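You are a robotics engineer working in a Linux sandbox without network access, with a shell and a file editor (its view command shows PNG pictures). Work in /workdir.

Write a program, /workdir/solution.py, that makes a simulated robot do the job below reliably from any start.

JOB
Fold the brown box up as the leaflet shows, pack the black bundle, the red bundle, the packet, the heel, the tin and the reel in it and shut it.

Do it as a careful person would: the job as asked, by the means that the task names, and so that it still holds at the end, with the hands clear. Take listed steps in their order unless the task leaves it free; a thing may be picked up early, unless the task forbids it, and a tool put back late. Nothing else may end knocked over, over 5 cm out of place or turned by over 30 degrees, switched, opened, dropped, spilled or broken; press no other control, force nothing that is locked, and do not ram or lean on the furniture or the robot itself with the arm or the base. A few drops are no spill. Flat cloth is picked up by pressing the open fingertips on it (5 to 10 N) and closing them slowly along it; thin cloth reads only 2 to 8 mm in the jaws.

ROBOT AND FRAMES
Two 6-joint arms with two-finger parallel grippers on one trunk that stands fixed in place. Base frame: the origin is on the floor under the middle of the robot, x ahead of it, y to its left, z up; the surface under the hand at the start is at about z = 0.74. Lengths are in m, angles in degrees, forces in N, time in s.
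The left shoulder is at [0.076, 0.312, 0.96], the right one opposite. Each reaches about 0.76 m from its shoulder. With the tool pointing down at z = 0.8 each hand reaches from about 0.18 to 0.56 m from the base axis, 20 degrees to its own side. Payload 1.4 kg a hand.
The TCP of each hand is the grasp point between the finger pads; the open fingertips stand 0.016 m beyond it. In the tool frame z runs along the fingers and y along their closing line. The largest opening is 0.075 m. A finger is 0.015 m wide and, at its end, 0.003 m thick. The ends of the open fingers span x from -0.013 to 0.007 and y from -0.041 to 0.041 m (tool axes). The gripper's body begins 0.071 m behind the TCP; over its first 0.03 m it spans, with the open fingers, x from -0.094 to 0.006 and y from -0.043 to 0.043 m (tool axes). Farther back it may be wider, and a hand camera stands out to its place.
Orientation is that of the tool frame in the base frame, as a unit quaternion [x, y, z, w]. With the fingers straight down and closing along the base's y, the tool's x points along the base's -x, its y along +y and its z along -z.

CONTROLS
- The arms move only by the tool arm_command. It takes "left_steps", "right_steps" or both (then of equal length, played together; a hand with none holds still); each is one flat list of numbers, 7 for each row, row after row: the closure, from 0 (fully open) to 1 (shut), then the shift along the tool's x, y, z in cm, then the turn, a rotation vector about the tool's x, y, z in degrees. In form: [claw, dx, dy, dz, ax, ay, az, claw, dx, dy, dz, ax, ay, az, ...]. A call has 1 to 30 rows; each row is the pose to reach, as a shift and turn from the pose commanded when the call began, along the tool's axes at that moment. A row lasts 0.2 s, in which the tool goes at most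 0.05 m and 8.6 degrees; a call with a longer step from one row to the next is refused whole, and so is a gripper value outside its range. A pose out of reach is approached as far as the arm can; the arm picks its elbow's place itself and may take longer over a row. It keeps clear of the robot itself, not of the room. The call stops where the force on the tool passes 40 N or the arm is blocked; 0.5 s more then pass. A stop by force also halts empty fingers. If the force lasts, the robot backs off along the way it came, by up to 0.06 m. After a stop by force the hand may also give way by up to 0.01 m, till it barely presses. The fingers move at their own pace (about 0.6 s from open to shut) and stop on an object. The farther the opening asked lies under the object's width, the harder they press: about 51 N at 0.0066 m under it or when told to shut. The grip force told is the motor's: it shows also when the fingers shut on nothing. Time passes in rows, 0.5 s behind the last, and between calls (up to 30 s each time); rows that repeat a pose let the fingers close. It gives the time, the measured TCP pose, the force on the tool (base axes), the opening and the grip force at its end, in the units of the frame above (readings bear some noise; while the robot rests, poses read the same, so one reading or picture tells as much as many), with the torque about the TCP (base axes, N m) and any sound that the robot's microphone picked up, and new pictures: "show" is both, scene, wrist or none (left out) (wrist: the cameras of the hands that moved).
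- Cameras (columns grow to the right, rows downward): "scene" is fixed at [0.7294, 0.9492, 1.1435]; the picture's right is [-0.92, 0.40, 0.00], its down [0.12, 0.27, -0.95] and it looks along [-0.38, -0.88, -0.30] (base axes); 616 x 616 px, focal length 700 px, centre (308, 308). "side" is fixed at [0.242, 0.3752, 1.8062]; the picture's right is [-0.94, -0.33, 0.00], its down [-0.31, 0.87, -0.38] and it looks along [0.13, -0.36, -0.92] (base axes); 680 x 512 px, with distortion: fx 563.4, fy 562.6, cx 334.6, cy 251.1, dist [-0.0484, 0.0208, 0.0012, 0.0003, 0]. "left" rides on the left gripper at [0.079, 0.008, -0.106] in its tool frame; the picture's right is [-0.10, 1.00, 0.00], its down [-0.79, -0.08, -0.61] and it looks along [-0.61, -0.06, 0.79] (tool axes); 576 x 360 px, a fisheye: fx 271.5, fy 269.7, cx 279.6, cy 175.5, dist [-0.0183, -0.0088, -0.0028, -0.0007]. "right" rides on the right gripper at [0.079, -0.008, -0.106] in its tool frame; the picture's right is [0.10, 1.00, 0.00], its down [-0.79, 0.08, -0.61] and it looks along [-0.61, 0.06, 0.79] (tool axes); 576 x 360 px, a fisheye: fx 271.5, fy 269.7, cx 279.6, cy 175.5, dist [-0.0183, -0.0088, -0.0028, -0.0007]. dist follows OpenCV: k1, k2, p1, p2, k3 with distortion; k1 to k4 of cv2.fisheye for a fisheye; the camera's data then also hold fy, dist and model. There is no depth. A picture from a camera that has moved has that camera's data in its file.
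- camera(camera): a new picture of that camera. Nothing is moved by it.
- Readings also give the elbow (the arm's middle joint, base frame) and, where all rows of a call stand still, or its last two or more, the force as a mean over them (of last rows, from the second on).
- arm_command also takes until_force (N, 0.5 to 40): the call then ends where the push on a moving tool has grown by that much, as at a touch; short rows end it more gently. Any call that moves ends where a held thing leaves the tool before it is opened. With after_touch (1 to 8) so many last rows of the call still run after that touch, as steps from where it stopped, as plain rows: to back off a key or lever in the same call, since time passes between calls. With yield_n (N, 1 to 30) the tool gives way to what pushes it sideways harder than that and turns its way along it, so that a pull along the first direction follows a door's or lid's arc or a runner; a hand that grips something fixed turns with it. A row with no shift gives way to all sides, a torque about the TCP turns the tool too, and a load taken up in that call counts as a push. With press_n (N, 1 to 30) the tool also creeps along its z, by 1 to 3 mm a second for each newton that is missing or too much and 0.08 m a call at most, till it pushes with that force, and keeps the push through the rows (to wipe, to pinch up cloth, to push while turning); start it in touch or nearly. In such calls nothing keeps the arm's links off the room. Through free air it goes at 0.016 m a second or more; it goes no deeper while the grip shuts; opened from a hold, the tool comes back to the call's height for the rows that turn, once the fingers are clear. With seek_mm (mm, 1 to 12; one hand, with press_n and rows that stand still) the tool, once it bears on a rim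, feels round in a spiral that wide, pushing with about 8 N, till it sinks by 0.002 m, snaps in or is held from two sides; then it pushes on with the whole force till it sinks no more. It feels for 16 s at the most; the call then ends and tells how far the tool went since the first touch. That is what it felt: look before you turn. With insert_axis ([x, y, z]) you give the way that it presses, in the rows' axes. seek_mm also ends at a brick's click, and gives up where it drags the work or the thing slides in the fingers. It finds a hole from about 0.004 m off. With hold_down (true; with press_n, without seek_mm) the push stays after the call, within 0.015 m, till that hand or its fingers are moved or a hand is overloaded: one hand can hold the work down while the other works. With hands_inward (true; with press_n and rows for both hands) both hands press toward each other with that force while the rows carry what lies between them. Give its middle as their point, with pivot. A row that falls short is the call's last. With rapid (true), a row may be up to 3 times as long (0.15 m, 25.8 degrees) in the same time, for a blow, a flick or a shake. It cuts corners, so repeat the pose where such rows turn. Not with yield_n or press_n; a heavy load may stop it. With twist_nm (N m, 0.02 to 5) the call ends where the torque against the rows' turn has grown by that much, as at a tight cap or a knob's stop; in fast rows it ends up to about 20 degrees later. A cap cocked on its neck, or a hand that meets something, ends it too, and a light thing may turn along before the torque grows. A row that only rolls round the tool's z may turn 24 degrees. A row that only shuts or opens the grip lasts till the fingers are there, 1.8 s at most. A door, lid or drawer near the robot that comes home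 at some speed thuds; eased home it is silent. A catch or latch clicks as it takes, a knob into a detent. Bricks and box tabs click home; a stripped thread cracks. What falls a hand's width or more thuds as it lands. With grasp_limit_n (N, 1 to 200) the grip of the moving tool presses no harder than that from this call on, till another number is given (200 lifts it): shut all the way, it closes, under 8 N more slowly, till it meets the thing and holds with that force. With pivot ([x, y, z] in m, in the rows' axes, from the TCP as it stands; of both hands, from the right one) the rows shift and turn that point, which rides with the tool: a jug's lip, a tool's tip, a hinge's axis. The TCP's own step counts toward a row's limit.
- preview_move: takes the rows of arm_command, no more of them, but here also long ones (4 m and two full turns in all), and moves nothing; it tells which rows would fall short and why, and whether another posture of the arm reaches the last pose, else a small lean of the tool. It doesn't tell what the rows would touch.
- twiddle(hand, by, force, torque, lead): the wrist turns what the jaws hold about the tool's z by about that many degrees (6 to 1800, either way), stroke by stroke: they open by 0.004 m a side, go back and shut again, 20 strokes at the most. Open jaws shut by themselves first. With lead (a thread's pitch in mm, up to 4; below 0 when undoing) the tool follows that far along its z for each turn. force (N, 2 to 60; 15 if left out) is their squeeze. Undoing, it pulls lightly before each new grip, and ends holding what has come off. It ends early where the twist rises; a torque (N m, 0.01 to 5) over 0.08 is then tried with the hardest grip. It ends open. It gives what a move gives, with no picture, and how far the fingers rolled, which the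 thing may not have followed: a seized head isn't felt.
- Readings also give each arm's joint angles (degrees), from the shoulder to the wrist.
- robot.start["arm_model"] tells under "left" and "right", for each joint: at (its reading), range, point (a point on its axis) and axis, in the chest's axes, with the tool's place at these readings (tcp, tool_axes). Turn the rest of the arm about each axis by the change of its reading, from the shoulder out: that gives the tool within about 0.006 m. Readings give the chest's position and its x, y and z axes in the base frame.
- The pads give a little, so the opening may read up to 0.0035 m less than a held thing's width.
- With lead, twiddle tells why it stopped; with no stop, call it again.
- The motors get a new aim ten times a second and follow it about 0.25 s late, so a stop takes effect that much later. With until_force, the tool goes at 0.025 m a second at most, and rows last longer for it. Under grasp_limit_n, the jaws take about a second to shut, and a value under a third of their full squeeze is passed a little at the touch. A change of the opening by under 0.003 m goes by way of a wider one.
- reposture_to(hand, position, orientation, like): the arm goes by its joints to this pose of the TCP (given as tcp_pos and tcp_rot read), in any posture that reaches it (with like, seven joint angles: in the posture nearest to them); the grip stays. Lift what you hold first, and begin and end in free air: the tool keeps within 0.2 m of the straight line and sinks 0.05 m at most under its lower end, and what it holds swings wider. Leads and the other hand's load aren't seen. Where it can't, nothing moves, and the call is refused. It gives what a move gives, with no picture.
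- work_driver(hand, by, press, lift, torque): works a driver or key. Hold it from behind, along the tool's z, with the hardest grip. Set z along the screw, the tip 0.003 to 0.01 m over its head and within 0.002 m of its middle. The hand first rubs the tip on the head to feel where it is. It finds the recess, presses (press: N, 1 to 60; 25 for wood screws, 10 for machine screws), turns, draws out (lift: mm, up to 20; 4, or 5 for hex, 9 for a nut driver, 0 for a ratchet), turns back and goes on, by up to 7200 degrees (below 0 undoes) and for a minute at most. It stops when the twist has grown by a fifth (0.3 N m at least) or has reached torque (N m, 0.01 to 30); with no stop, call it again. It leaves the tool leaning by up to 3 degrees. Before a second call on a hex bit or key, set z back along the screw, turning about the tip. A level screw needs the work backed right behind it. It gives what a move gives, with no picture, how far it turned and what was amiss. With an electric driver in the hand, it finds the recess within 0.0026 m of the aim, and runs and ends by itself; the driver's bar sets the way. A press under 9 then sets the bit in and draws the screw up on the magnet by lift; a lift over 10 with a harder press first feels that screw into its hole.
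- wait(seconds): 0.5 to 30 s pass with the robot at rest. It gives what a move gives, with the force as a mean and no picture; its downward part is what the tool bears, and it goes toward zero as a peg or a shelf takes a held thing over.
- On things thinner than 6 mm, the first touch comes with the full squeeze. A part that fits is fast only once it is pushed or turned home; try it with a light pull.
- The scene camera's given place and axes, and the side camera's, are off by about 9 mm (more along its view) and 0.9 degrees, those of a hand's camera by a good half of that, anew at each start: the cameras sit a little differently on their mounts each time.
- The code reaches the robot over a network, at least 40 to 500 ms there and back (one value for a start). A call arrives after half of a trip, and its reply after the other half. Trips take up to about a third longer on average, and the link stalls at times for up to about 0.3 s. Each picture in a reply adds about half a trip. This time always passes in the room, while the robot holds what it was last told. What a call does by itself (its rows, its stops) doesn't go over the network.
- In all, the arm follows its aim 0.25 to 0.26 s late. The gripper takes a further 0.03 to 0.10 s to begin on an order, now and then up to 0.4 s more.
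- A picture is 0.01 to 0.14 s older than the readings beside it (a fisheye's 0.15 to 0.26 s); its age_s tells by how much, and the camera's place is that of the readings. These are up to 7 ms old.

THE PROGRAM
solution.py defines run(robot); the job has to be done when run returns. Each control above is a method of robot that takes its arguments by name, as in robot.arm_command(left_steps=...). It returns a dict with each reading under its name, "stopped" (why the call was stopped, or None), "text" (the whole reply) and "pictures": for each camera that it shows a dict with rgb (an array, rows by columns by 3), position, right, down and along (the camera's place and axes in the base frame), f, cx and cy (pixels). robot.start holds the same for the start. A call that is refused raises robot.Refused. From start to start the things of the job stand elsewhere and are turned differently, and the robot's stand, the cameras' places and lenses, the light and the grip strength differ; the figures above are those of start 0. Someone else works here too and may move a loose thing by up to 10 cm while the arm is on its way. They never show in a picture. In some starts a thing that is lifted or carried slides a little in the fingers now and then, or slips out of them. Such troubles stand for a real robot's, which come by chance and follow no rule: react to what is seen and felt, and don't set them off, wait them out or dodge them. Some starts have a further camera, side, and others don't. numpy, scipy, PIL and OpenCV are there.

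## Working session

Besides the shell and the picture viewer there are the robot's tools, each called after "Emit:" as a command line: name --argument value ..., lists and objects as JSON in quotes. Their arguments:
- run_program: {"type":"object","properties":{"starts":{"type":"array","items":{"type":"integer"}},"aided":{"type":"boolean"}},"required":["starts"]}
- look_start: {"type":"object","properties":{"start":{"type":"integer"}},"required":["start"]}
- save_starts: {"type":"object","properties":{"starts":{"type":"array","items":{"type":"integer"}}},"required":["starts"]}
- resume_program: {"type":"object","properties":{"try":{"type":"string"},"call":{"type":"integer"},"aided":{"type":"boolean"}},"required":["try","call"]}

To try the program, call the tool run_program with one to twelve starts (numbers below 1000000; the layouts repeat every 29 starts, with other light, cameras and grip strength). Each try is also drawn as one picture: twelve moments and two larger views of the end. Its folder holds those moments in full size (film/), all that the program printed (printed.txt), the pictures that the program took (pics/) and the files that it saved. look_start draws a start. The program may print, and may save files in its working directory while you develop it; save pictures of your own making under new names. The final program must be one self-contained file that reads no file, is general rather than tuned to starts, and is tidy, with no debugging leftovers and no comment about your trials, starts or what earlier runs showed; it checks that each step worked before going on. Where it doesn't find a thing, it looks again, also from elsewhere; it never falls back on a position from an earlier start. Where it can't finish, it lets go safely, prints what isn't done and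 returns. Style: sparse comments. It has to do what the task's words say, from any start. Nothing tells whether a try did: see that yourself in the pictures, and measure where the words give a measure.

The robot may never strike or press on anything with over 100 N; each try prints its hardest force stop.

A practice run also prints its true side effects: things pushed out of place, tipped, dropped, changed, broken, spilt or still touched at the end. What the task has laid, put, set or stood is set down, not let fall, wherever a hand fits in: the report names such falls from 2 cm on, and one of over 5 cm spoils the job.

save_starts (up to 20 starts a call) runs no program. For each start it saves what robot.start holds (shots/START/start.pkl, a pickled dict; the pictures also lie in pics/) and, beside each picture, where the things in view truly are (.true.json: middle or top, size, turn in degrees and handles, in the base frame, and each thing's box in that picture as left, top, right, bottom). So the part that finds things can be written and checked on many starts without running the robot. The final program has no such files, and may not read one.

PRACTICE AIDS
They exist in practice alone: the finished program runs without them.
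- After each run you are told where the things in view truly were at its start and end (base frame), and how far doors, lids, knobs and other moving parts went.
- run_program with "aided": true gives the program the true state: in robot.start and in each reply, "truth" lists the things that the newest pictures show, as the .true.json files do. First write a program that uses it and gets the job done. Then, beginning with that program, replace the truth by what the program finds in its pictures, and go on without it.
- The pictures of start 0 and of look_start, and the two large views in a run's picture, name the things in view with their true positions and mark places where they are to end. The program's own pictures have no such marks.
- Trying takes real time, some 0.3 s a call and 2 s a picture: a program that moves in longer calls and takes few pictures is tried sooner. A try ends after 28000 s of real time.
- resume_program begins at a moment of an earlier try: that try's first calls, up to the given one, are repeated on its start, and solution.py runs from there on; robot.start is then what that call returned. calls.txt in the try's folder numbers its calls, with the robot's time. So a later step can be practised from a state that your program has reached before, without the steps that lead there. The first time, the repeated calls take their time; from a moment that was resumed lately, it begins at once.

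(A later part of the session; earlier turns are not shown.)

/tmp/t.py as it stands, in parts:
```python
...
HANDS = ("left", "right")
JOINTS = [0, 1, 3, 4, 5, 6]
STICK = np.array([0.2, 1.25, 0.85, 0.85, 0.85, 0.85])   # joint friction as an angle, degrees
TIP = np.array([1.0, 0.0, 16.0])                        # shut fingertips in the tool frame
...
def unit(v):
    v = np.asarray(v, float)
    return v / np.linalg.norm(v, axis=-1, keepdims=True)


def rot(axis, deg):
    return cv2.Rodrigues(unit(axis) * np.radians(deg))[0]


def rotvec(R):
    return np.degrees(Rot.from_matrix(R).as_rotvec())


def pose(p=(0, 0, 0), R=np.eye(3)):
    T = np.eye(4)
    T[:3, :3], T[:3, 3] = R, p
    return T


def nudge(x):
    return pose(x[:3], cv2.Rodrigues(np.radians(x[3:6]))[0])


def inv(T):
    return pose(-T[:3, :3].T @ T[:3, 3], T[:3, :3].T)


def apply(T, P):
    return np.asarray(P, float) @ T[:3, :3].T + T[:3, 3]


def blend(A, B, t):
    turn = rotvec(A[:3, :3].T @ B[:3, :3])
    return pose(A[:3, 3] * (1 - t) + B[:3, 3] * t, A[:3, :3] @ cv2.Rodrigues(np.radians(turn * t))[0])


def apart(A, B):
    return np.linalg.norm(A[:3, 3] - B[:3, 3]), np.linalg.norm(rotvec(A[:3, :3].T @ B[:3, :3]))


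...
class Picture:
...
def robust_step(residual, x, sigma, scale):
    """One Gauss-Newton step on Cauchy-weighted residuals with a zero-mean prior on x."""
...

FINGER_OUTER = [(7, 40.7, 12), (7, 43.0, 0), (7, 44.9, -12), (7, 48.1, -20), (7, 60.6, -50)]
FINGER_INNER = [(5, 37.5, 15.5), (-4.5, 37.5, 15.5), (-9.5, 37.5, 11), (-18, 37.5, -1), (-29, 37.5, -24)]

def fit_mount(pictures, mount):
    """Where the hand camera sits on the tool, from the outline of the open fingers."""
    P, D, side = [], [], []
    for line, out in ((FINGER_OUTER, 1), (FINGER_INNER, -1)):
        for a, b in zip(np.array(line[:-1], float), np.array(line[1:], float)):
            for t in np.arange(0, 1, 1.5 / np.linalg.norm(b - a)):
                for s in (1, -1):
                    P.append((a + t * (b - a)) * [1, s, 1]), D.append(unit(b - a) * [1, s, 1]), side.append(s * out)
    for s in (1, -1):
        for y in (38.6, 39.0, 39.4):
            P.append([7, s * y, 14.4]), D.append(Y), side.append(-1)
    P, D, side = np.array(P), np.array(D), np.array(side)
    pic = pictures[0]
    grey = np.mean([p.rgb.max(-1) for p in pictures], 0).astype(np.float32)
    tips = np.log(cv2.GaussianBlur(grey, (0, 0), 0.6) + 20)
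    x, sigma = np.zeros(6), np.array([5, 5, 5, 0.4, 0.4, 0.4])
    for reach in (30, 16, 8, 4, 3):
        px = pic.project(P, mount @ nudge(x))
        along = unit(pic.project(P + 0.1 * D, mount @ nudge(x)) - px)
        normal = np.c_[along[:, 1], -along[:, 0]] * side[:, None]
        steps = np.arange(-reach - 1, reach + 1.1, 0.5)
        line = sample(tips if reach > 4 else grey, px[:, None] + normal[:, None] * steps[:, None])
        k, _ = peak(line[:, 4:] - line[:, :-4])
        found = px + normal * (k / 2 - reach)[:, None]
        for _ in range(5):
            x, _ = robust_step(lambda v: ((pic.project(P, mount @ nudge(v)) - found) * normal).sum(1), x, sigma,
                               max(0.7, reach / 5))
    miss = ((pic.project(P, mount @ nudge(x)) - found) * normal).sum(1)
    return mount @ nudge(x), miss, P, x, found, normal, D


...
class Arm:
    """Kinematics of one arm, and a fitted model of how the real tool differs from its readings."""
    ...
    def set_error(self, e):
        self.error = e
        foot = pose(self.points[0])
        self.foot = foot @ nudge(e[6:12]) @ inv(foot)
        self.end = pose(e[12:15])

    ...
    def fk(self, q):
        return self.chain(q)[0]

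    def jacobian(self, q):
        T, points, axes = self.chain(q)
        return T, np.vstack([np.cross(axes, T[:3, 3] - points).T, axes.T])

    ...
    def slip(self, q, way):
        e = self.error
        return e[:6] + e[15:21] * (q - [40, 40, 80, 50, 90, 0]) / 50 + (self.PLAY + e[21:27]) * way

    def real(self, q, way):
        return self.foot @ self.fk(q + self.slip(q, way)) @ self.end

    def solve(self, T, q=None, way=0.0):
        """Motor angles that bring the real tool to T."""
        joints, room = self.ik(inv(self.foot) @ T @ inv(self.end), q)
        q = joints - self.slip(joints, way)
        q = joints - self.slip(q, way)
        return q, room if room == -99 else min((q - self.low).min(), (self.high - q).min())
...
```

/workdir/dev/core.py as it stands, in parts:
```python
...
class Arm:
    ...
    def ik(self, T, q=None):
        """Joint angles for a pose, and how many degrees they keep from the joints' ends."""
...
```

```bash
cd /workdir; python3 - <<'E'
s=open('dev/core.py').read()
a=s.index('FINGER_OUTER =');b=s.index('def fit_mount')
s=s[:a]+'''FINGER_OUTER = [(7, 40.6, 12), (7, 42.8, 0), (7, 44.9, -12), (7, 48.0, -20), (7, 60.6, -50)]
FINGER_INNER = [(5.5, 37.5, 14), (-3.1, 37.5, 14.1), (-8, 37.5, 9.5), (-17.4, 37.5, -1.6), (-30.5, 37.5, -22.5)]


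'''+s[b:]
a=s.index("    for s in (1, -1):\n        for y in (38.6");b=s.index("    P, D, side = np.array(P)")
s=s[:a]+s[b:]
s=s.replace("return mount @ nudge(x), miss, P, x, found, normal, D","return mount @ nudge(x), np.median(np.abs(miss))")
open('dev/core.py','w').write(s)
E
cat > dev/motion.py <<'E'


GAIN = np.array([80, 80, 80, 10, 10, 10]) * np.pi / 180   # joint stiffness, N m per degree


class Failed(Exception):
    pass


def tool(tip, z, x, at=TIP):
    """The tool pose that has its point `at` on `tip`, its fingers along z and its flat side toward x."""
    z = unit(z)
    y = unit(np.cross(z, x))
    R = np.array([np.cross(y, z), y, z]).T
    return pose(np.asarray(tip, float) - R @ at, R)


class Step:
    """A waypoint: real tool pose, closure, force to lean with, and the most mm per row on the way there."""

    def __init__(self, T=None, claw=None, push=(0, 0, 0), pace=30.0, rows=1):
        self.T, self.claw, self.push, self.pace, self.rows = T, claw, np.asarray(push, float), pace, rows


class Hand:
    def __init__(self, name, start):
        self.name = name
        self.arm = Arm(start["arm_model"][name], np.array(start["chest position"]))
        self.read(start)
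        self.sent = self.told
        self.way = np.zeros(6)
        self.trim = np.zeros(6)
        self.push = np.zeros(3)
        self.aim = self.q
        self.claw = float(np.clip(1 - self.gap / 75, 0, 1))
        self.mount = inv(self.told) @ Picture(start["pictures"][name]).T

    def read(self, reply):
        n = self.name
        self.told = pose(np.array(reply[n + "_tcp_pos"]) * 1000, Rot.from_quat(reply[n + "_tcp_rot"]).as_matrix())
        self.q = np.array(reply[n + "_joint angles"])[JOINTS]
        self.force = np.array(reply[n + "_force"])
        self.gap = reply[n + "_finger_gap"] * 1000

    @property
    def T(self):
        return self.arm.real(self.q, self.way)

    @property
    def goal(self):
        return self.arm.real(self.aim, self.way)

    @property
    def tip(self):
        return apply(self.T, TIP)

    def rows(self, step):
        """Commands for one waypoint, led by the joints' friction and by the force asked."""
        A, push = self.goal, self.push
        B = A if step.T is None else step.T
        claw = self.claw if step.claw is None else step.claw
        far, turn = apart(A, B)
        count = max(step.rows, int(np.ceil(max(far / step.pace, turn / min(7.0, step.pace)))))
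        out = []
        for t in np.arange(1, count + 1) / count:
            q, room = self.arm.solve(blend(A, B, t), self.aim, self.way)
            if room < 0:
                raise Failed(f"the {self.name} arm cannot reach {B[:3, 3].round()}")
            way = np.clip(self.way + (q - self.aim) / 0.35, -1, 1)
            q = q - (self.arm.slip(q, way) - self.arm.slip(q, self.way))
            self.aim, self.way = q, way
            self.push = push + t * (step.push - push)
            self.trim = self.trim * np.exp(-max(far, 3 * turn) / count / 60)
            torque = self.arm.jacobian(q)[1][:3].T @ self.push / 1000
            lead = np.clip(way + torque / GAIN / STICK, -1, 1)
            command = q + STICK * lead + torque / GAIN + self.trim
            out.append((self.arm.fk(np.clip(command, self.arm.low - [0, 0, 4, 0, 0, 0] + 0.5, self.arm.high - 0.5)), claw))
        self.claw = claw
        return out


class Rig:
    def __init__(self, robot):
        self.robot = robot
        self.hands = {n: Hand(n, robot.start) for n in HANDS}
        self.reply = robot.start
        self.calls = 0

    def call(self, control, **args):
        reply = getattr(self.robot, control)(**args)
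        self.calls += 1
        if "left_tcp_pos" in reply:
            self.reply = reply
            for hand in self.hands.values():
                hand.read(reply)
        return reply

    def picture(self, camera):
        return Picture(self.call("camera", camera=camera)["pictures"][camera])

    def move(self, **plans):
        """Plays lists of Steps, one list for each hand named, in step with each other."""
        tracks = {n: [] for n in plans}
        for i in range(max(len(p) for p in plans.values())):
            for n, plan in plans.items():
                if i < len(plan):
                    tracks[n] += self.hands[n].rows(plan[i])
            longest = max(len(t) for t in tracks.values())
            for t in tracks.values():
                t += t[-1:] * (longest - len(t))
        last, rows = {n: self.hands[n].sent for n in plans}, []
        for i in range(longest):
            gaps = [apart(last[n], tracks[n][i][0]) for n in plans]
            parts = max(1, int(np.ceil(max(max(far / 48, turn / 8.3) for far, turn in gaps))))
            rows += [{n: (blend(last[n], tracks[n][i][0], (k + 1) / parts), tracks[n][i][1]) for n in plans}
                     for k in range(parts)]
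            last = {n: tracks[n][i][0] for n in plans}
        for i in range(0, len(rows), 30):
            self.send(rows[i:i + 30])

    def send(self, rows):
        args = {}
        for n in rows[0]:
            back = inv(self.hands[n].sent)
            args[n + "_steps"] = [float(v) for row in rows for D in [back @ row[n][0]]
                                  for v in (row[n][1], *D[:3, 3] / 10, *rotvec(D[:3, :3]))]
            self.hands[n].sent = rows[-1][n][0]
        reply = self.call("arm_command", **args)
        if reply["stopped"] or "out of reach" in reply["text"]:
            raise Failed("the arm stopped: " + str(reply["stopped"]) + reply["text"])

    def settle(self, *names, within=1.0):
        """In free air: trims the command till the joints read what was aimed at."""
        for _ in range(3):
            off = [n for n in names if apart(self.hands[n].T, self.hands[n].goal)[0] > within]
            if not off:
                return
            for hand in (self.hands[n] for n in off):
                miss = hand.aim - hand.q
                short = miss * hand.way > 0
                hand.trim = hand.trim + np.where(short | (np.abs(miss) < 0.25), miss, miss + 1.6 * STICK * np.sign(miss))
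            self.move(**{n: [Step(push=self.hands[n].push)] for n in off})
E
cat > dev/calib.py <<'E'


def calibrate(hands, seen, box):
    """Fits the arms' errors and the blank's place to camera poses measured against the blank."""
    n = len(Arm.SIGMA)
    names = list(hands)

    def place(x):
        return box @ pose([x[-3], x[-2], 0], rot(Z, x[-1]))

    def residual(x):
        for i, name in enumerate(names):
            hands[name].arm.set_error(x[i * n:(i + 1) * n])
        B, out = place(x), []
        for name, q, way, camera in seen:
            hand = hands[name]
            D = inv(B @ camera @ inv(hand.mount)) @ hand.arm.real(q, way)
            out.append(np.r_[apply(D, TIP) - TIP, np.degrees(cv2.Rodrigues(D[:3, :3])[0].ravel()) * 3] / 1.3)
        return np.concatenate(out)

    x = np.zeros(n * len(names) + 3)
    sigma = np.r_[np.tile(Arm.SIGMA, len(names)), 30, 30, 5]
    for scale in (10, 3, 1.5, 1.5):
        x, _ = robust_step(residual, x, sigma, scale)
    miss = residual(x).reshape(-1, 6) * 1.3
    return place(x), miss
E
cat > dev/mkcal.py <<'E'
import pickle,sys,importlib.util
src=open('/workdir/dev/lib0.py').read()+open('/workdir/dev/cam.py').read()+open('/workdir/dev/fit0.py').read()
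old={};exec(src,old)
np.set_printoptions(precision=2,suppress=True,linewidth=160)
ALL=pickle.load(open('/tmp/all.pkl','rb'))
for run,B in (('005_start10',pose([391.7,40.2,740],rot(Z,-0.2))),('005_start18',pose([401,35,740]))):
    S=pickle.load(open(f'/workdir/runs/{run}/snaps.pkl','rb'));hands={h:Hand(h,S[0]) for h in HANDS};seen=[]
    for h in HANDS:
        hands[h].mount,e=fit_mount([Picture(r['pictures'][h]) for r in S[1:] if r['h']==h and r.get('pictures')],hands[h].mount)
        D=[d for d in ALL if d['run']==run and d['h']==h]
        for i,d in enumerate(D):
            if i and d['i']['n']>80 and d['i']['rms']<0.4:
                T=d['T'].copy();T[:3,3]*=1000;seen.append((h,d['q'],np.clip((d['q']-D[i-1]['q'])/1.5,-1,1),inv(B)@T))
    Bf,miss=calibrate(hands,seen,B);print(Bf[:3,3],rotvec(Bf[:3,:3]),miss.std(0))
    for h in HANDS: print(hands[h].arm.error)
    pickle.dump((Bf,{h:(hands[h].mount,hands[h].arm.error) for h in HANDS}),open(f'/workdir/dev/cal_{run[9:]}.pkl','wb'))
E
cat dev/core.py dev/motion.py dev/calib.py dev/mkcal.py > /tmp/t.py; python3 /tmp/t.py
cat > dev/dbg.py <<'E'

import pickle
np.set_printoptions(precision=1,suppress=True,linewidth=170)
SHORT=lambda n:n.replace('brown box ','').replace('right ','R').replace('left ','L').replace('front ','f').replace('back ','b').replace('lid ','l').replace(' ','')
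def truth(rig,tag='',cams=('side',),only=None):
    d={}
    for c in cams:
        r=rig.call('camera',camera=c)
        for t in r.get('truth',[]): d[t['name']]=t
    b=d.get('brown box',{})
    print(f'#{rig.calls}',tag,b.get('centre'),b.get('yaw'),b.get('tilt'),' '.join(f"{SHORT(n)}={t['now']:.0f}" for n,t in d.items() if 'now' in t and abs(t['now'])>0.4))
    return d
def say(rig,h,B,tag=''):
    H=rig.hands[h];print('  ',tag,h,'tip',apply(inv(B),H.tip),'goal',apply(inv(B)@H.goal,TIP),'F',H.force,'dq',H.q-H.aim,'gap %.1f'%H.gap)
def load_cal(rig,s):
    B,c=pickle.load(open(f'/workdir/dev/cal_{s}.pkl','rb'))
    for h in HANDS: rig.hands[h].mount=c[h][0];rig.hands[h].arm.set_error(c[h][1])
    return B
E
cat > dev/e1.py <<'E'
def run(robot):
    rig=Rig(robot);B=load_cal(rig,10);L,R=rig.hands['left'],rig.hands['right']
    hold=lambda z:B@tool([0,30,z],[0.3,-0.4,-1],[-1,1,0])
    side=lambda y,z:B@tool([0,y,z],[0,0,-1],[-1,0,0])
    rig.move(left=[Step(hold(80),1),Step(hold(10),pace=15)],right=[Step(side(-166,80),1),Step(side(-166,10),pace=15)])
    say(rig,'left',B);say(rig,'right',B);rig.settle(*HANDS);say(rig,'left',B);say(rig,'right',B)
    for f in (2,5,10):
        rig.move(left=[Step(hold(1),push=[0,0,-f],pace=4),Step(push=[0,0,-f],rows=2)]);say(rig,'left',B,f)
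    rig.move(right=[Step(side(-166,-1),push=[0,0,-1],pace=4)]);say(rig,'right',B)
    rig.move(right=[Step(side(-157,0.5),push=[0,2,0],pace=3)]);say(rig,'right',B);truth(rig)
    for a in (10,20,35):
        rig.move(right=[Step(side(-106.5-3-48*np.cos(np.radians(a)),48*np.sin(np.radians(a))),push=[0,1.5,0],pace=3)]);say(rig,'right',B,a);truth(rig,cams=('side','right'))
    for y in (-135,-114,-135,-100,-135,-90,-135,-75,-135):
        rig.move(right=[Step(side(y,28),pace=6)]);say(rig,'right',B);truth(rig,y,cams=('side','right'))
    rig.call('wait',seconds=20);truth(rig,y,cams=('side','right'))
E
cat dev/core.py dev/motion.py dev/calib.py dev/dbg.py dev/e1.py > solution.py
```

```text
[391.56  46.02 740.  ] [0.   0.   1.19] [1.82 1.69 0.96 1.33 1.36 1.69]
[-1.58  0.43  0.47  0.97 -1.38 -0.19  0.51  0.26  0.2   0.53 -0.41  0.12 -0.06  0.53 -0.59 -0.08  0.01  0.08 -0.34 -0.29  0.09  0.12 -0.08 -0.05 -0.05  0.02
 -0.1 ]
[ 1.54  0.29 -0.07 -2.38  1.1  -1.46 -0.51 -0.32 -0.47 -0.43 -0.54  0.12  0.55 -0.14  0.48  0.5   0.13  0.08 -0.61 -0.14 -0.23  0.07  0.09  0.11  0.05  0.11
  0.14]
[384.57  39.89 740.  ] [0.  0.  0.3] [2.26 1.72 1.03 1.51 1.32 1.49]
[ 0.51  0.68  0.71  3.09  2.26 -3.52  0.08 -1.68 -0.53  0.32 -0.64 -0.04  0.22  0.83 -0.26  0.06 -0.07 -0.03 -0.12 -0.09  0.17  0.13 -0.12 -0.06  0.03  0.04
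  0.02]
[ 0.13  0.54  0.61  2.47 -0.37 -0.63  0.09  1.63  0.   -0.44 -0.53  0.01  0.04 -0.21 -0.22  0.07 -0.15  0.2  -0.67 -0.34 -0.28  0.04  0.04  0.11 -0.04  0.02
 -0.01]
```

Emit:
run_program --starts '[10]' --aided true

```text
start 10: the program ran to its end; ended at 59 s after 49 calls; force stops 0; side effects: fb box is still touched; picture: runs/006_start10/film.png
truly, at the start (base frame, m): brown box middle [0.392, 0.04, 0.741], turned -90.0 degrees; black bundle middle [0.257, 0.29, 0.75], turned 21.0 degrees; brown box inside top [0.393, 0.04, 0.743], turned -90.0 degrees; red bundle middle [0.434, -0.251, 0.75], turned -116.0 degrees; packet middle [0.478, 0.25, 0.751], turned 163.0 degrees; heel middle [0.68, -0.226, 0.751], turned 73.0 degrees; tin middle [0.585, -0.205, 0.75], turned -2.0 degrees; reel middle [0.565, 0.24, 0.755], turned 147.0 degrees; yellow duster middle [0.373, -0.577, 0.74]; pink sock middle [0.64, -0.682, 0.743]; brown box left front ear middle [0.287, 0.172, 0.741], turned to -0.0 degrees (shut 90.0, open 0.0); brown box left side middle [0.392, 0.171, 0.741], turned to 0.0 degrees (shut 90.0, open 0.0)
truly, at the end (base frame, m): brown box middle [0.391, 0.04, 0.741], turned -90.0 degrees; black bundle middle [0.257, 0.29, 0.75], turned 21.0 degrees; brown box inside top [0.393, 0.04, 0.743], turned -90.0 degrees; red bundle middle [0.434, -0.251, 0.75], turned -116.0 degrees; packet middle [0.478, 0.25, 0.751], turned 163.0 degrees; heel middle [0.68, -0.226, 0.751], turned 73.0 degrees; tin middle [0.585, -0.205, 0.75], turned -2.0 degrees; reel middle [0.565, 0.24, 0.755], turned 147.0 degrees; brown box right side middle [0.391, -0.091, 0.741], turned to 0.0 degrees (shut 90.0, open 0.0); brown box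 left side middle [0.392, 0.171, 0.741], turned to 0.0 degrees (shut 90.0, open 0.0); brown box front wall middle [0.288, 0.041, 0.741], turned to 0.0 degrees (shut 90.0, open 0.0); brown box right back ear middle [0.494, -0.091, 0.742], turned to 0.0 degrees (shut 90.0, open 0.0); brown box right front ear middle [0.286, -0.09, 0.742], turned to -0.0 degrees (shut 90.0, open 0.0); brown box back wall middle [0.495, 0.04, 0.741], turned to 0.0 degrees (shut 90.0, open 0.0); brown box wall top middle [0.26, 0.041, 0.742], turned to -0.0 degrees (shut 90.0, open 0.0); brown box left front ear middle [0.287, 0.172, 0.742], turned to 0.0 degrees (shut 90.0, open 0.0)
truly, parts that move: brown box left front ear turns from 90 (shut) to 0 (open) degrees: -0 at the start, -0 to -0 on the way, 0 at the end; brown box left side turns from 90 (shut) to 0 (open) degrees: 0 at the start, 0 to 0 on the way, 0 at the end; brown box right side turns from 90 (shut) to 0 (open) degrees: 0 at the start, 0 to 0 on the way, 0 at the end; brown box front wall turns from 90 (shut) to 0 (open) degrees: 0 at the start, 0 to 0 on the way, 0 at the end; brown box right front ear turns from 90 (shut) to 0 (open) degrees: -0 at the start, -0 to -0 on the way, -0 at the end; brown box right back ear turns from 90 (shut) to 0 (open) degrees: 0 at the start, 0 to 0 on the way, 0 at the end; brown box back wall turns from 90 (shut) to 0 (open) degrees: 0 at the start, 0 to 0 on the way, 0 at the end; brown box wall top turns from 90 (shut) to 0 (open) degrees: -0 at the start, -0 to -0 on the way, -0 at the end
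0
   5 left tip [-12.7  36.5   4.1] goal [-0. 30.  1.] F [ 0.2 -1.   2.2] dq [ 0.1 -1.2  0.1  4.1 -0.1  0.1] gap 0.0
   10 left tip [-13.5  37.4   3. ] goal [-0. 30.  1.] F [ 0.4 -1.3  6. ] dq [ 0.1 -1.1  0.2  4.1  0.   0.1] gap 0.0
    right tip [   3.1 -164.5    7.1] goal [   0. -166.   -1.] F [-0.5 -0.1  0.7] dq [ 0.1 -1.2 -0.1  0.4  0.3 -0.2] gap 0.2
    right tip [  13.8 -145.1   13.9] goal [   0.  -157.     0.5] F [-1.6 -0.8  0.9] dq [ 0.2 -1.6 -1.  -1.  -1.   0.4] gap 0.2
#10  [0.391, 0.04, 0.741] -90.0 0 
   10 right tip [   8.6 -146.6   17.9] goal [   0.  -156.8    8.3] F [-0.1 -0.4 -0.6] dq [ 0.2 -1.1 -0.7 -0.7 -1.   0.6] gap 0.2
#13  [0.391, 0.04, 0.741] -90.0 0 
   20 right tip [   9.2 -144.6   25.1] goal [   0.  -154.6   16.4] F [-0.5  0.1 -1.6] dq [ 0.2 -1.1 -0.6 -1.1 -1.   0.5] gap 0.2
#16  [0.391, 0.04, 0.741] -90.0 0 
   35 right tip [   9.4 -139.    36.1] goal [   0.  -148.8   27.5] F [-0.5  0.3 -1.1] dq [ 0.1 -0.8 -1.  -0.8 -1.   0.7] gap 0.2
#19  [0.391, 0.04, 0.741] -90.0 0 
    right tip [  -0.1 -133.4   34.5] goal [   0. -135.   28.] F [-2.4 -2.6 -0.2] dq [-0.2 -0.9  0.1  0.5 -0.8  0.1] gap 0.2
#22 -135 [0.391, 0.04, 0.741] -90.0 0 
    right tip [   1.1 -112.6   31.1] goal [   0. -114.   28.] F [-3.1 -1.4  0.2] dq [-0.3 -0.  -0.7  0.6 -0.8 -0.2] gap 0.2
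#25 -114 [0.391, 0.04, 0.741] -90.0 0 
    right tip [  -0.4 -131.2   29.2] goal [   0. -135.   28.] F [ 2.2  1.3 -0.4] dq [ 0.2  0.1 -0.4  0.2 -0.8 -0.3] gap 0.2
#28 -135 [0.391, 0.04, 0.741] -90.0 0 
    right tip [ -2.5 -97.7  31.1] goal [   0. -100.   28.] F [-1.6 -1.1  0.5] dq [ 0.  -0.6  0.4  0.1 -0.9  0.2] gap 0.2
#31 -100 [0.391, 0.04, 0.741] -90.0 0 
    right tip [  -2.5 -133.5   26.2] goal [   0. -135.   28.] F [ 2.3  2.6 -0.3] dq [-0.   0.3  0.1 -0.  -0.9 -0.3] gap 0.2
#34 -135 [0.391, 0.04, 0.741] -90.0 0 
    right tip [ -1.  -89.   29.3] goal [  0. -90.  28.] F [-2.8 -1.1 -0.5] dq [-0.2  0.  -0.3  0.4 -0.9  0.1] gap 0.2
#37 -90 [0.391, 0.04, 0.741] -90.0 0 
    right tip [  -1.8 -133.1   25.9] goal [   0. -135.   28.] F [ 1.3  1.4 -0.5] dq [-0.   0.5 -0.2  0.1 -0.9 -0.3] gap 0.2
#40 -135 [0.391, 0.04, 0.741] -90.0 0 
    right tip [ -1.8 -72.8  27.2] goal [  0. -75.  28.] F [-1.4 -2.   1.1] dq [-0.   0.3 -0.3  0.3 -0.9  0.5] gap 0.2
#43 -75 [0.391, 0.04, 0.741] -90.0 0 
    right tip [  -2.7 -131.9   25.5] goal [   0. -135.   28.] F [ 2.2  0.5 -0.5] dq [ 0.2  0.8 -0.6  0.5 -1.  -0.1] gap 0.2
#46 -135 [0.391, 0.04, 0.741] -90.0 0 
#49 -135 [0.391, 0.04, 0.741] -90.0 0
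```

```bash
cd /workdir; head -8 runs/006_start10/printed.txt
```

```text
    left tip [-8.1 30.6  4.6] goal [-0. 30. 10.] F [0.4 0.3 1.9] dq [ 0.2  0.5  0.5  0.3 -0.7  0.2] gap 0.0
    right tip [  -4.9 -165.8    9.1] goal [   0. -166.   10.] F [0.4 1.  1.6] dq [ 0.1  0.2  0.2  0.6 -0.4  0.5] gap 0.2
    left tip [ 2.5 27.  23. ] goal [-0. 30. 10.] F [-0.6  0.   1.2] dq [ 0.1 -2.  -0.3  1.3  0.   0.2] gap 0.0
    right tip [  -2.6 -167.6    9.2] goal [   0. -166.   10.] F [ 1.6  0.4 -1.4] dq [ 0.1  0.1  0.2  0.3  0.2 -0.4] gap 0.2
   2 left tip [-7.5 33.2  7.9] goal [-0. 30.  1.] F [ 0.  -1.1  0.4] dq [ 0.1 -1.6 -0.   3.2 -0.1  0.1] gap 0.0
   5 left tip [-12.7  36.5   4.1] goal [-0. 30.  1.] F [ 0.2 -1.   2.2] dq [ 0.1 -1.2  0.1  4.1 -0.1  0.1] gap 0.0
   10 left tip [-13.5  37.4   3. ] goal [-0. 30.  1.] F [ 0.4 -1.3  6. ] dq [ 0.1 -1.1  0.2  4.1  0.   0.1] gap 0.0
    right tip [   3.1 -164.5    7.1] goal [   0. -166.   -1.] F [-0.5 -0.1  0.7] dq [ 0.1 -1.2 -0.1  0.4  0.3 -0.2] gap 0.2
```

```bash
cd /workdir; cat > dev/e2.py <<'E'
def run(robot):
    rig=Rig(robot);B=load_cal(rig,10);L,R=rig.hands['left'],rig.hands['right'];log=[]
    def goq(qs,n,tag,rest=0):
        q0={h:rig.hands[h].arm.ik(rig.hands[h].sent,rig.hands[h].q)[0] for h in qs}
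        rig.send([{h:(rig.hands[h].arm.fk(q0[h]+(qs[h]-q0[h])*min(1,(i+1)/n)),1) for h in qs} for i in range(n+rest)])
        log.append((tag,{h:(qs[h].copy(),rig.hands[h].q.copy(),rig.hands[h].force.copy(),np.array(rig.reply[h+'_ft_torque']),rig.reply['time_s']) for h in qs}))
    rig.move(left=[Step(B@tool([0,120,90],[0.3,-0.2,-1],[-1,1,0]),1)],right=[Step(B@tool([0,-166,90],[0,0,-1],[-1,0,0]),1)])
    q0={h:rig.hands[h].aim.copy() for h in HANDS}
    goq(q0,1,'s')
    for j in (1,2,3):
        for v in list(np.arange(0,4.1,.4))+list(np.arange(3.6,-3.1,-.4))+list(np.arange(-2.4,0.1,.4)):
            goq({h:q0[h]+np.eye(6)[j]*v for h in HANDS},1,('step',j))
    for j in (0,1,2,3):
        for n in (1,2,4,8,20):
            for v in (4,-4):
                goq({h:q0[h]+np.eye(6)[j]*v*(0.5 if n==1 else 1) for h in HANDS},n,('ramp',j,n))
                if n==4: goq({h:q0[h]+np.eye(6)[j]*v for h in HANDS},10,('rest',j,n))
    Ts={h:rig.hands[h].arm.fk(q0[h]) for h in HANDS}
    for d in list(range(60,150,6))+list(range(138,60,-6)):
        goq({h:rig.hands[h].arm.ik(pose([0,0,-d])@Ts[h],q0[h])[0] for h in HANDS},10 if d==60 else 2,('press',d),rest=2)
    pickle.dump((log,robot.start['arm_model']),open('log.pkl','wb'))
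E
cat dev/core.py dev/motion.py dev/calib.py dev/dbg.py dev/e2.py > solution.py
```

```text
(no output)
```

Emit:
run_program --starts '[10]' --aided true

```text
start 10: the program crashed; ended at 212 s after 169 calls; force stops 1, the hardest at 42 N; side effects: fb box left side is still touched; picture: runs/007_start10/film.png
truly, at the start (base frame, m): brown box middle [0.392, 0.04, 0.741], turned -90.0 degrees; black bundle middle [0.257, 0.29, 0.75], turned 21.0 degrees; brown box inside top [0.393, 0.04, 0.743], turned -90.0 degrees; red bundle middle [0.434, -0.251, 0.75], turned -116.0 degrees; packet middle [0.478, 0.25, 0.751], turned 163.0 degrees; heel middle [0.68, -0.226, 0.751], turned 73.0 degrees; tin middle [0.585, -0.205, 0.75], turned -2.0 degrees; reel middle [0.565, 0.24, 0.755], turned 147.0 degrees; yellow duster middle [0.373, -0.577, 0.74]; pink sock middle [0.64, -0.682, 0.743]; brown box left front ear middle [0.287, 0.172, 0.741], turned to -0.0 degrees (shut 90.0, open 0.0); brown box left side middle [0.392, 0.171, 0.741], turned to 0.0 degrees (shut 90.0, open 0.0)
truly, at the end (base frame, m): brown box middle [0.394, 0.039, 0.741], turned -91.0 degrees; black bundle middle [0.257, 0.29, 0.75], turned 21.0 degrees; brown box inside top [0.396, 0.039, 0.743], turned -91.0 degrees; red bundle middle [0.434, -0.251, 0.75], turned -116.0 degrees; packet middle [0.478, 0.25, 0.751], turned 163.0 degrees; heel middle [0.68, -0.226, 0.751], turned 73.0 degrees; tin middle [0.585, -0.205, 0.75], turned -2.0 degrees; reel middle [0.565, 0.24, 0.755], turned 147.0 degrees; brown box left side middle [0.396, 0.17, 0.741], turned to -0.0 degrees (shut 90.0, open 0.0); brown box right side middle [0.393, -0.092, 0.742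], turned to 0.0 degrees (shut 90.0, open 0.0); brown box left back ear middle [0.499, 0.169, 0.742], turned to 0.2 degrees (shut 90.0, open 0.0); brown box right back ear middle [0.496, -0.093, 0.742], turned to 0.0 degrees (shut 90.0, open 0.0); brown box left front ear middle [0.291, 0.171, 0.742], turned to 0.1 degrees (shut 90.0, open 0.0); brown box right front ear middle [0.288, -0.091, 0.742], turned to -0.0 degrees (shut 90.0, open 0.0); brown box back wall middle [0.498, 0.038, 0.742], turned to 0.0 degrees (shut 90.0, open 0.0); brown box front wall middle [0.29, 0.04, 0.742], turned to 0.0 degrees (shut 90.0, open 0.0)
truly, parts that move: brown box left front ear turns from 90 (shut) to 0 (open) degrees: -0 at the start, -0 to 0.1 on the way, 0.1 at the end; brown box left side turns from 90 (shut) to 0 (open) degrees: 0 at the start, 0 to 0 on the way, -0 at the end; brown box right side turns from 90 (shut) to 0 (open) degrees: 0 at the start, 0 to 0 on the way, 0 at the end; brown box left back ear turns from 90 (shut) to 0 (open) degrees: 0 at the start, 0 to 0.2 on the way, 0.2 at the end; brown box right front ear turns from 90 (shut) to 0 (open) degrees: -0 at the start, -0 to -0 on the way, -0 at the end; brown box right back ear turns from 90 (shut) to 0 (open) degrees: 0 at the start, 0 to 0 on the way, 0 at the end; brown box front wall turns from 90 (shut) to 0 (open) degrees: -0 at the start, -0 to -0 on the way, 0 at the end; brown box back wall turns from 90 (shut) to 0 (open) degrees: -0 at the start, -0 to 0.1 on the way, 0 at the end
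Traceback (most recent call last):
  File "solution.py", line 443, in run
    goq({h:rig.hands[h].arm.ik(pose([0,0,-d])@Ts[h],q0[h])[0] for h in HANDS},10 if d==60 else 2,('press',d),rest=2)
    ~~~^^^^^^^^^^^^^^^^^^^^^^^^^^^^^^^^^^^^^^^^^^^^^^^^^^^^^^^^^^^^^^^^^^^^^^^^^^^^^^^^^^^^^^^^^^^^^^^^^^^^^^^^^^^^^
  File "solution.py", line 428, in goq
    rig.send([{h:(rig.hands[h].arm.fk(q0[h]+(qs[h]-q0[h])*min(1,(i+1)/n)),1) for h in qs} for i in range(n+rest)])
    ~~~~~~~~^^^^^^^^^^^^^^^^^^^^^^^^^^^^^^^^^^^^^^^^^^^^^^^^^^^^^^^^^^^^^^^^^^^^^^^^^^^^^^^^^^^^^^^^^^^^^^^^^^^^^^
  File "solution.py", line 367, in send
    raise Failed("the arm stopped: " + str(reply["stopped"]) + reply["text"])
<run_path>.Failed: the arm stopped: stopped in row 2 (left hand): the force on the tool passed its limit at 42 N (the readings are from after the stop); the commanded pose is now the measured onetime_s: 211.7
left_tcp_pos: [0.3986, 0.1534, 0.7637]
left_tcp_rot: [0.38, 0.902, -0.02, 0.204]
left_force: [-0.4, -0.4, 2.0]
left_ft_torque: [-0.01, -0.02, 0.0]
left_finger_gap: 0.0
left_grasp_force: 0.0
left_joint angles: [25.2, 28.4, 0.0, 124.7, 3.2, 88.6, -20.2]
left_elbow: [0.1943, 0.2399, 1.1923]
right_tcp_pos: [0.3926, -0.1243, 0.7573]
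right_tcp_rot: [0.024, 0.999, 0.012, -0.029]
right_force: [0.5, 0.0, 4.1]
right_ft_torque: [-0.02, -0.04, -0.03]
right_finger_gap: 0.0002
right_grasp_force: 46.2
right_joint angles: [23.7, 48.1, 0.0, 89.9, 44.5, 87.3, 26.4]
right_elbow: [0.2569, -0.2117, 1.1349]
left joints allow a turn about the tool's z of: [100.0, -140.0]
right joints allow a turn about the tool's z of: [90.0, -150.0]
chest position: [0.0001, -0.0, 0.96]
chest axes: [[1.0, 0.0, 0.0], [0.0, 1.0, 0.0], [0.0, 0.0, 1.0]]
stops so far: 1, the hardest at 42 N
stopped in row 2 (left hand): the force on the tool passed its limit at 42 N (the readings are from after the stop); the commanded pose is now the measured one
```

```bash
cd /workdir; cat dev/core.py dev/motion.py dev/dbg.py > /tmp/t.py; cat >> /tmp/t.py <<'E'
log,M=pickle.load(open('/workdir/runs/007_start10/log.pkl','rb'))
np.set_printoptions(linewidth=250)
for h in HANDS:
    print(h,log[0][1][h][0])
    for j in (1,2,3): print(' step',j,np.array([(d[h][1]-d[h][0])[j] for t,d in log if t==('step',j)]))
    for j in (0,1,2,3): print(' ramp',j,np.array([(d[h][1]-d[h][0])[j] for t,d in log if t[0] in('ramp','rest') and t[1]==j]))
    a=Arm(M[h],np.array([0,0,.96]));E=[];Tq=[]
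    for t,d in log:
        if t[0]=='press':
            qc,q,F,Tr,_=d[h];T,J=a.jacobian(q);tau=J[:3].T@F/1000+J[3:].T@Tr;E.append(q-qc);Tq.append(tau)
            if h=='right' or t[1]%12==0: print('  ',t[1],apply(T,TIP),F,q-qc,np.round(tau,2).tolist())
E
python3 /tmp/t.py
```

```text
Traceback (most recent call last):
  File "/tmp/t.py", line 398, in <module>
    log,M=pickle.load(open('/workdir/runs/007_start10/log.pkl','rb'))
                      ~~~~^^^^^^^^^^^^^^^^^^^^^^^^^^^^^^^^^^^^^^^^^^
FileNotFoundError: [Errno 2] No such file or directory: '/workdir/runs/007_start10/log.pkl'
```

```bash
cd /workdir; tail -3 runs/007_start10/calls.txt; python3 - <<'E'
s=open('dev/e2.py').read()
a=s.index("    for d in list(range(60,150,6))")
s=s[:a]+'''    try:
        for d in list(range(60,130,3)):
            goq({h:rig.hands[h].arm.ik(pose([0,0,-d])@Ts[h],q0[h])[0] for h in HANDS},10 if d==60 else 2,('press',d),rest=2)
            if max(np.linalg.norm(H.force) for H in rig.hands.values())>22: break
        for d in range(d-4,60,-4):
            goq({h:rig.hands[h].arm.ik(pose([0,0,-d])@Ts[h],q0[h])[0] for h in HANDS},2,('press',d),rest=2)
    except Failed as e: print(str(e)[:200])
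    pickle.dump((log,robot.start['arm_model']),open('log.pkl','wb'))
'''
open('dev/e2.py','w').write(s)
E
cat dev/core.py dev/motion.py dev/calib.py dev/dbg.py dev/e2.py > solution.py
```

```text
167 209.4 s arm_command
168 210.8 s arm_command
169 211.7 s arm_command
```

Emit:
run_program --starts '[10]' --aided true

```text
start 10: the program ran to its end; ended at 237 s after 187 calls; force stops 0; side effects: none; picture: runs/008_start10/film.png
truly, at the start (base frame, m): brown box middle [0.392, 0.04, 0.741], turned -90.0 degrees; black bundle middle [0.257, 0.29, 0.75], turned 21.0 degrees; brown box inside top [0.393, 0.04, 0.743], turned -90.0 degrees; red bundle middle [0.434, -0.251, 0.75], turned -116.0 degrees; packet middle [0.478, 0.25, 0.751], turned 163.0 degrees; heel middle [0.68, -0.226, 0.751], turned 73.0 degrees; tin middle [0.585, -0.205, 0.75], turned -2.0 degrees; reel middle [0.565, 0.24, 0.755], turned 147.0 degrees; yellow duster middle [0.373, -0.577, 0.74]; pink sock middle [0.64, -0.682, 0.743]; brown box left front ear middle [0.287, 0.172, 0.741], turned to -0.0 degrees (shut 90.0, open 0.0); brown box left side middle [0.392, 0.171, 0.741], turned to 0.0 degrees (shut 90.0, open 0.0)
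truly, at the end (base frame, m): brown box middle [0.391, 0.04, 0.741], turned -90.0 degrees; black bundle middle [0.257, 0.29, 0.75], turned 21.0 degrees; brown box inside top [0.393, 0.04, 0.743], turned -90.0 degrees; red bundle middle [0.434, -0.251, 0.75], turned -116.0 degrees; packet middle [0.478, 0.25, 0.751], turned 163.0 degrees; heel middle [0.68, -0.226, 0.751], turned 73.0 degrees; tin middle [0.585, -0.205, 0.75], turned -2.0 degrees; reel middle [0.565, 0.24, 0.755], turned 147.0 degrees; brown box left side middle [0.392, 0.171, 0.741], turned to -0.0 degrees (shut 90.0, open 0.0); brown box right side middle [0.391, -0.091, 0.741], turned to -0.0 degrees (shut 90.0, open 0.0); brown box left front ear middle [0.287, 0.172, 0.742], turned to 0.0 degrees (shut 90.0, open 0.0); brown box right front ear middle [0.286, -0.09, 0.741], turned to 0.0 degrees (shut 90.0, open 0.0); brown box left back ear middle [0.495, 0.171, 0.742], turned to 0.1 degrees (shut 90.0, open 0.0); brown box right back ear middle [0.494, -0.091, 0.742], turned to 0.0 degrees (shut 90.0, open 0.0); brown box front wall middle [0.288, 0.041, 0.742], turned to 0.0 degrees (shut 90.0, open 0.0); brown box back wall middle [0.495, 0.04, 0.742], turned to 0.0 degrees (shut 90.0, open 0.0)
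truly, parts that move: brown box left front ear turns from 90 (shut) to 0 (open) degrees: -0 at the start, -0 to -0 on the way, 0 at the end; brown box left side turns from 90 (shut) to 0 (open) degrees: 0 at the start, 0 to 0 on the way, -0 at the end; brown box right side turns from 90 (shut) to 0 (open) degrees: 0 at the start, 0 to 0 on the way, -0 at the end; brown box left back ear turns from 90 (shut) to 0 (open) degrees: 0 at the start, 0 to 0.1 on the way, 0.1 at the end; brown box right front ear turns from 90 (shut) to 0 (open) degrees: -0 at the start, -0 to -0 on the way, 0 at the end; brown box right back ear turns from 90 (shut) to 0 (open) degrees: 0 at the start, 0 to 0 on the way, 0 at the end; brown box front wall turns from 90 (shut) to 0 (open) degrees: -0 at the start, -0 to -0 on the way, 0 at the end; brown box back wall turns from 90 (shut) to 0 (open) degrees: -0 at the start, -0 to -0 on the way, 0 at the end
```

```bash
cd /workdir; sed -i 's/007_start10/008_start10/' /tmp/t.py; python3 /tmp/t.py
```

```text
left [ 24.8  15.5 118.2  24.4  88.1 -20.5]
 step 1 [ 1.   0.6  0.2 -0.2 -0.5 -0.6 -0.8 -1.1 -0.8 -1.2 -1.  -0.5 -0.2  0.2  0.6  0.9  1.3  1.4  1.4  1.6  1.5  1.6  1.4  0.9  1.2  1.   1.4  1.3  0.9  0.5  0.1 -0.2 -0.6 -0.7 -0.7]
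 step 2 [-0.  -0.4 -0.7 -0.6 -0.7 -0.8 -0.7 -0.7 -0.7 -0.1 -0.5 -0.1  0.3  0.7  1.1  0.8  1.1  1.2  1.1  1.2  1.2  0.9  0.7  0.9  0.8  0.7  0.8  0.9  0.5  0.1 -0.3 -0.3 -0.3 -0.1 -0.3]
 step 3 [-0.2 -0.6 -1.  -0.8 -0.9 -0.9 -1.2 -1.  -0.8 -1.3 -1.  -0.6 -0.2  0.2  0.3  0.3  0.5  0.6  0.8  0.4  0.4  0.5  0.6  0.8  0.8  0.4  0.6  0.8  0.3 -0.1 -0.4 -0.7 -0.8 -1.1 -1. ]
 ramp 0 [-0.1  0.5  0.2  0.7  0.   0.1  0.5  0.5 -0.1  0.2 -0.2  0.4]
 ramp 1 [-0.3  1.6 -0.8  0.4 -0.9 -0.9  0.9  0.8 -0.7  1.7 -0.8  1.5]
 ramp 2 [-0.   1.3 -0.3  1.4 -0.2 -0.2  1.2  1.1 -1.2  1.  -0.1  1.2]
 ramp 3 [-1.   0.8 -0.9  1.3 -1.3 -1.   0.7  0.4 -1.4  0.7 -0.9  0.7]
   60 [398.4 152.  779.9] [-0.8  0.5  0.7] [ 0.4 -0.7 -0.4  0.4  0.2  0.2] [-0.08, -0.09, 0.21, 0.18, 0.04, 0.03]
   72 [399.5 152.6 769.3] [-0.1 -0.5  1.4] [ 0.2 -1.  -0.4  0.4  0.1  0.2] [0.18, -0.47, -0.34, -0.07, -0.09, 0.02]
   84 [399.2 152.3 755.4] [0.1 0.  0.5] [ 0.3 -0.6 -0.5  0.3  0.2  0.3] [-0.03, -0.17, -0.13, -0.03, -0.0, 0.02]
   96 [399.7 152.1 748.4] [-1.4  0.7  5.9] [ 0.3 -1.6 -0.5  1.1  0.2  0.3] [-0.04, -1.67, -0.56, 0.11, 0.09, -0.0]
   108 [399.5 152.2 747.1] [-4.1  1.6 16.5] [ 0.3 -3.6 -0.7  3.3  0.2  0.3] [0.05, -4.7, -1.6, 0.26, 0.12, 0.02]
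right [23.9 38.1 84.4 60.5 87.8 26.4]
 step 1 [ 0.3 -0.1 -0.5 -0.9 -1.2 -0.9 -1.3 -0.9 -1.3 -0.7 -0.9 -0.5 -0.1  0.3  0.7  1.   1.4  1.8  1.8  1.7  1.7  1.7  1.7  1.8  1.8  1.6  1.8  1.5  0.9  0.6  0.2 -0.2 -0.6 -1.  -1.1]
 step 2 [ 0.  -0.4 -0.8 -0.8 -0.5 -0.7 -1.  -1.2 -1.  -1.1 -0.8 -0.4  0.   0.4  0.7  0.3  0.6  0.3  0.7  0.6  0.8  0.4  0.7  0.3  0.7  1.1  0.9  0.9  0.4  0.  -0.4 -0.8 -0.8 -0.6 -0.6]
 step 3 [-0.  -0.4 -0.2 -0.5 -0.7 -0.6 -0.7 -0.6 -0.5 -0.4 -0.3  0.1  0.5  0.7  1.1  0.8  0.8  0.7  0.5  0.7  1.   0.7  1.   0.8  0.8  0.6  0.9  0.7  0.3 -0.1 -0.4 -0.5 -0.3 -0.7 -0.9]
 ramp 0 [-0.3 -0.1 -0.1 -0.2 -0.1 -0.   0.3  0.2 -0.2  0.3 -0.2  0.4]
 ramp 1 [-0.9  1.6 -0.3  1.1 -0.6 -0.6  1.2  1.2 -0.8  1.9 -0.6  2.1]
 ramp 2 [-0.7  1.  -0.3  1.  -0.6 -0.5  1.3  1.3 -0.2  1.5 -0.8  0.6]
 ramp 3 [-0.7  1.1 -1.1  0.8 -0.9 -0.6  0.7  0.5 -1.   0.9 -0.9  0.8]
   60 [ 390.8 -124.5  781.8] [ 0.1 -0.5  1.1] [-0.1 -1.  -0.6  0.3 -0.   0.1] [-0.16, -0.34, -0.12, 0.11, 0.06, -0.04]
   63 [ 391.  -124.4  778.5] [0.6 0.2 1.7] [-0.1 -1.  -0.5  0.1 -0.   0.1] [-0.04, -0.69, -0.51, -0.06, -0.05, 0.01]
   66 [ 390.6 -123.9  775.4] [ 0.6 -0.3  1.1] [-0.  -1.  -0.5  0.2 -0.   0.1] [-0.18, -0.44, -0.33, -0.03, 0.05, -0.04]
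   69 [ 391.  -123.7  772.5] [0.  0.8 0.8] [-0.  -0.9 -0.7  0.3 -0.   0.1] [0.25, -0.33, -0.24, -0.03, -0.16, 0.06]
   72 [ 391.  -124.4  770.2] [-0.4  0.4  2.4] [-0.1 -1.1 -0.4  0.2 -0.   0.1] [0.18, -0.8, -0.32, 0.17, -0.17, 0.04]
   75 [ 391.5 -124.2  767.7] [0.  0.5 0.5] [-0.1 -1.2 -0.5  0.2 -0.   0.1] [0.19, -0.14, -0.09, 0.05, -0.12, 0.0]
   78 [ 391.3 -124.3  764.6] [0.3 0.7 1.5] [-0.1 -1.2 -0.5  0.3 -0.   0.1] [0.15, -0.61, -0.44, -0.04, -0.13, 0.06]
   81 [ 392.1 -124.   761.7] [1.7 0.  0.6] [-0.1 -1.1 -0.6  0.3 -0.   0.1] [-0.29, -0.48, -0.66, -0.32, 0.09, -0.01]
   84 [ 391.3 -123.6  758.2] [0.2 0.3 1.7] [-0.  -1.1 -0.6  0.3 -0.   0.1] [0.06, -0.65, -0.39, 0.02, -0.08, 0.02]
   87 [ 391.2 -123.6  755.5] [-1.  1.  1.] [-0.  -1.1 -0.7  0.5 -0.   0.1] [0.48, -0.23, 0.05, 0.2, -0.23, 0.07]
   90 [ 391.7 -124.1  752.5] [-0.9 -0.4  1.1] [-0.1 -1.1 -0.6  0.3 -0.   0.1] [0.01, -0.16, 0.23, 0.33, -0.03, -0.01]
   93 [ 391.8 -123.4  749. ] [0.8 0.  0.4] [-0.  -1.  -0.7  0.3 -0.   0.1] [-0.14, -0.24, -0.3, -0.11, 0.04, 0.0]
   96 [ 391.7 -124.1  745.9] [0.3 0.4 0.5] [-0.1 -1.  -0.6  0.4 -0.   0.1] [0.1, -0.25, -0.23, -0.06, -0.04, -0.0]
   99 [ 391.2 -123.7  743.9] [-0.5  0.3 -0.3] [-0.  -1.1 -0.7  0.7 -0.   0.1] [0.13, 0.2, 0.21, 0.1, -0.05, 0.07]
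   102 [ 391.4 -123.5  741.1] [0.5 0.2 0.4] [-0.  -1.1 -0.8  0.7 -0.   0.1] [-0.0, -0.22, -0.23, -0.07, -0.0, -0.01]
   105 [ 392.2 -123.2  740.9] [0.4 0.1 6. ] [-0.  -1.5 -0.9  1.  -0.   0.1] [-0.03, -2.19, -1.09, 0.22, -0.14, 0.0]
   108 [ 392.2 -123.2  740.9] [0.3 0.  6.3] [-0.  -1.9 -0.9  1.4 -0.   0.1] [-0.04, -2.25, -1.07, 0.28, -0.15, -0.0]
   111 [ 392.2 -123.2  740.9] [-0.6 -0.8  7.5] [-0.  -2.3 -1.   1.9 -0.   0.1] [-0.19, -2.45, -0.83, 0.61, -0.13, 0.0]
   114 [ 391.9 -123.3  740.3] [ 0.3 -0.9  9.6] [-0.  -2.6 -1.   2.3 -0.   0.1] [-0.33, -3.39, -1.49, 0.49, -0.03, -0.05]
   110 [ 392.5 -123.8  740.9] [-1.2 -1.   7.5] [-0.1 -2.1 -0.9  1.7 -0.   0.1] [-0.13, -2.35, -0.62, 0.72, -0.09, -0.03]
   106 [ 392.2 -123.2  740.9] [ 0.4 -0.6  7.5] [-0.  -1.6 -0.9  1.1 -0.   0.1] [-0.23, -2.65, -1.2, 0.37, -0.06, -0.06]
   102 [ 392.5 -123.8  740.9] [2.1 0.1 5.9] [-0.1 -1.1 -0.8  0.5 -0.   0.1] [-0.36, -2.49, -1.68, -0.18, -0.02, 0.04]
   98 [ 392.5 -123.8  740.9] [1.7 0.6 4.8] [-0.1 -0.6 -0.7 -0.1 -0.   0.1] [-0.11, -2.04, -1.42, -0.17, -0.07, 0.05]
   94 [ 392.5 -123.8  741.6] [0.5 1.2 2. ] [-0.1 -0.1 -0.6 -0.6 -0.   0.1] [0.28, -0.92, -0.69, -0.14, -0.21, 0.08]
   90 [ 391.1 -123.7  741.4] [2.3 0.7 1.1] [-0.   0.4 -0.4 -1.2 -0.   0.1] [-0.2, -0.84, -1.05, -0.48, 0.02, 0.07]
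   86 [ 387.4 -126.   742.3] [ 1.6  1.  -1. ] [-0.1  0.9 -0.2 -0.8 -0.   0.1] [0.05, -0.03, -0.56, -0.5, -0.03, 0.05]
   82 [ 385.4 -126.2  743.4] [ 2.8  0.4 -0.8] [-0.   1.3 -0.1 -0.9 -0.   0.1] [-0.36, -0.26, -0.9, -0.68, 0.18, 0.04]
   78 [ 382.5 -128.2  744.2] [ 0.6  0.4 -1.3] [-0.1  1.7  0.1 -0.8 -0.   0.1] [0.03, 0.28, -0.1, -0.27, 0.01, 0.02]
   74 [ 381.2 -128.1  747.2] [ 1.2 -0.3 -0.9] [-0.   1.8  0.3 -0.8 -0.   0.1] [-0.31, 0.13, -0.22, -0.27, 0.14, -0.0]
   70 [ 381.8 -128.5  751.9] [ 1.5  0.2 -1.1] [-0.1  1.6  0.5 -1.  -0.   0.1] [-0.19, 0.09, -0.39, -0.42, 0.07, 0.01]
   66 [ 379.9 -128.7  756.4] [ 0.6  0.  -0.6] [-0.   1.4  0.7 -0.8 -0.   0.1] [-0.1, 0.1, -0.12, -0.17, 0.07, 0.0]
   62 [ 379.  -129.7  758.5] [ 0.4 -1.2 -0.9] [-0.1  1.7  0.8 -0.8 -0.   0.1] [-0.41, 0.31, 0.17, -0.04, 0.22, -0.09]
```

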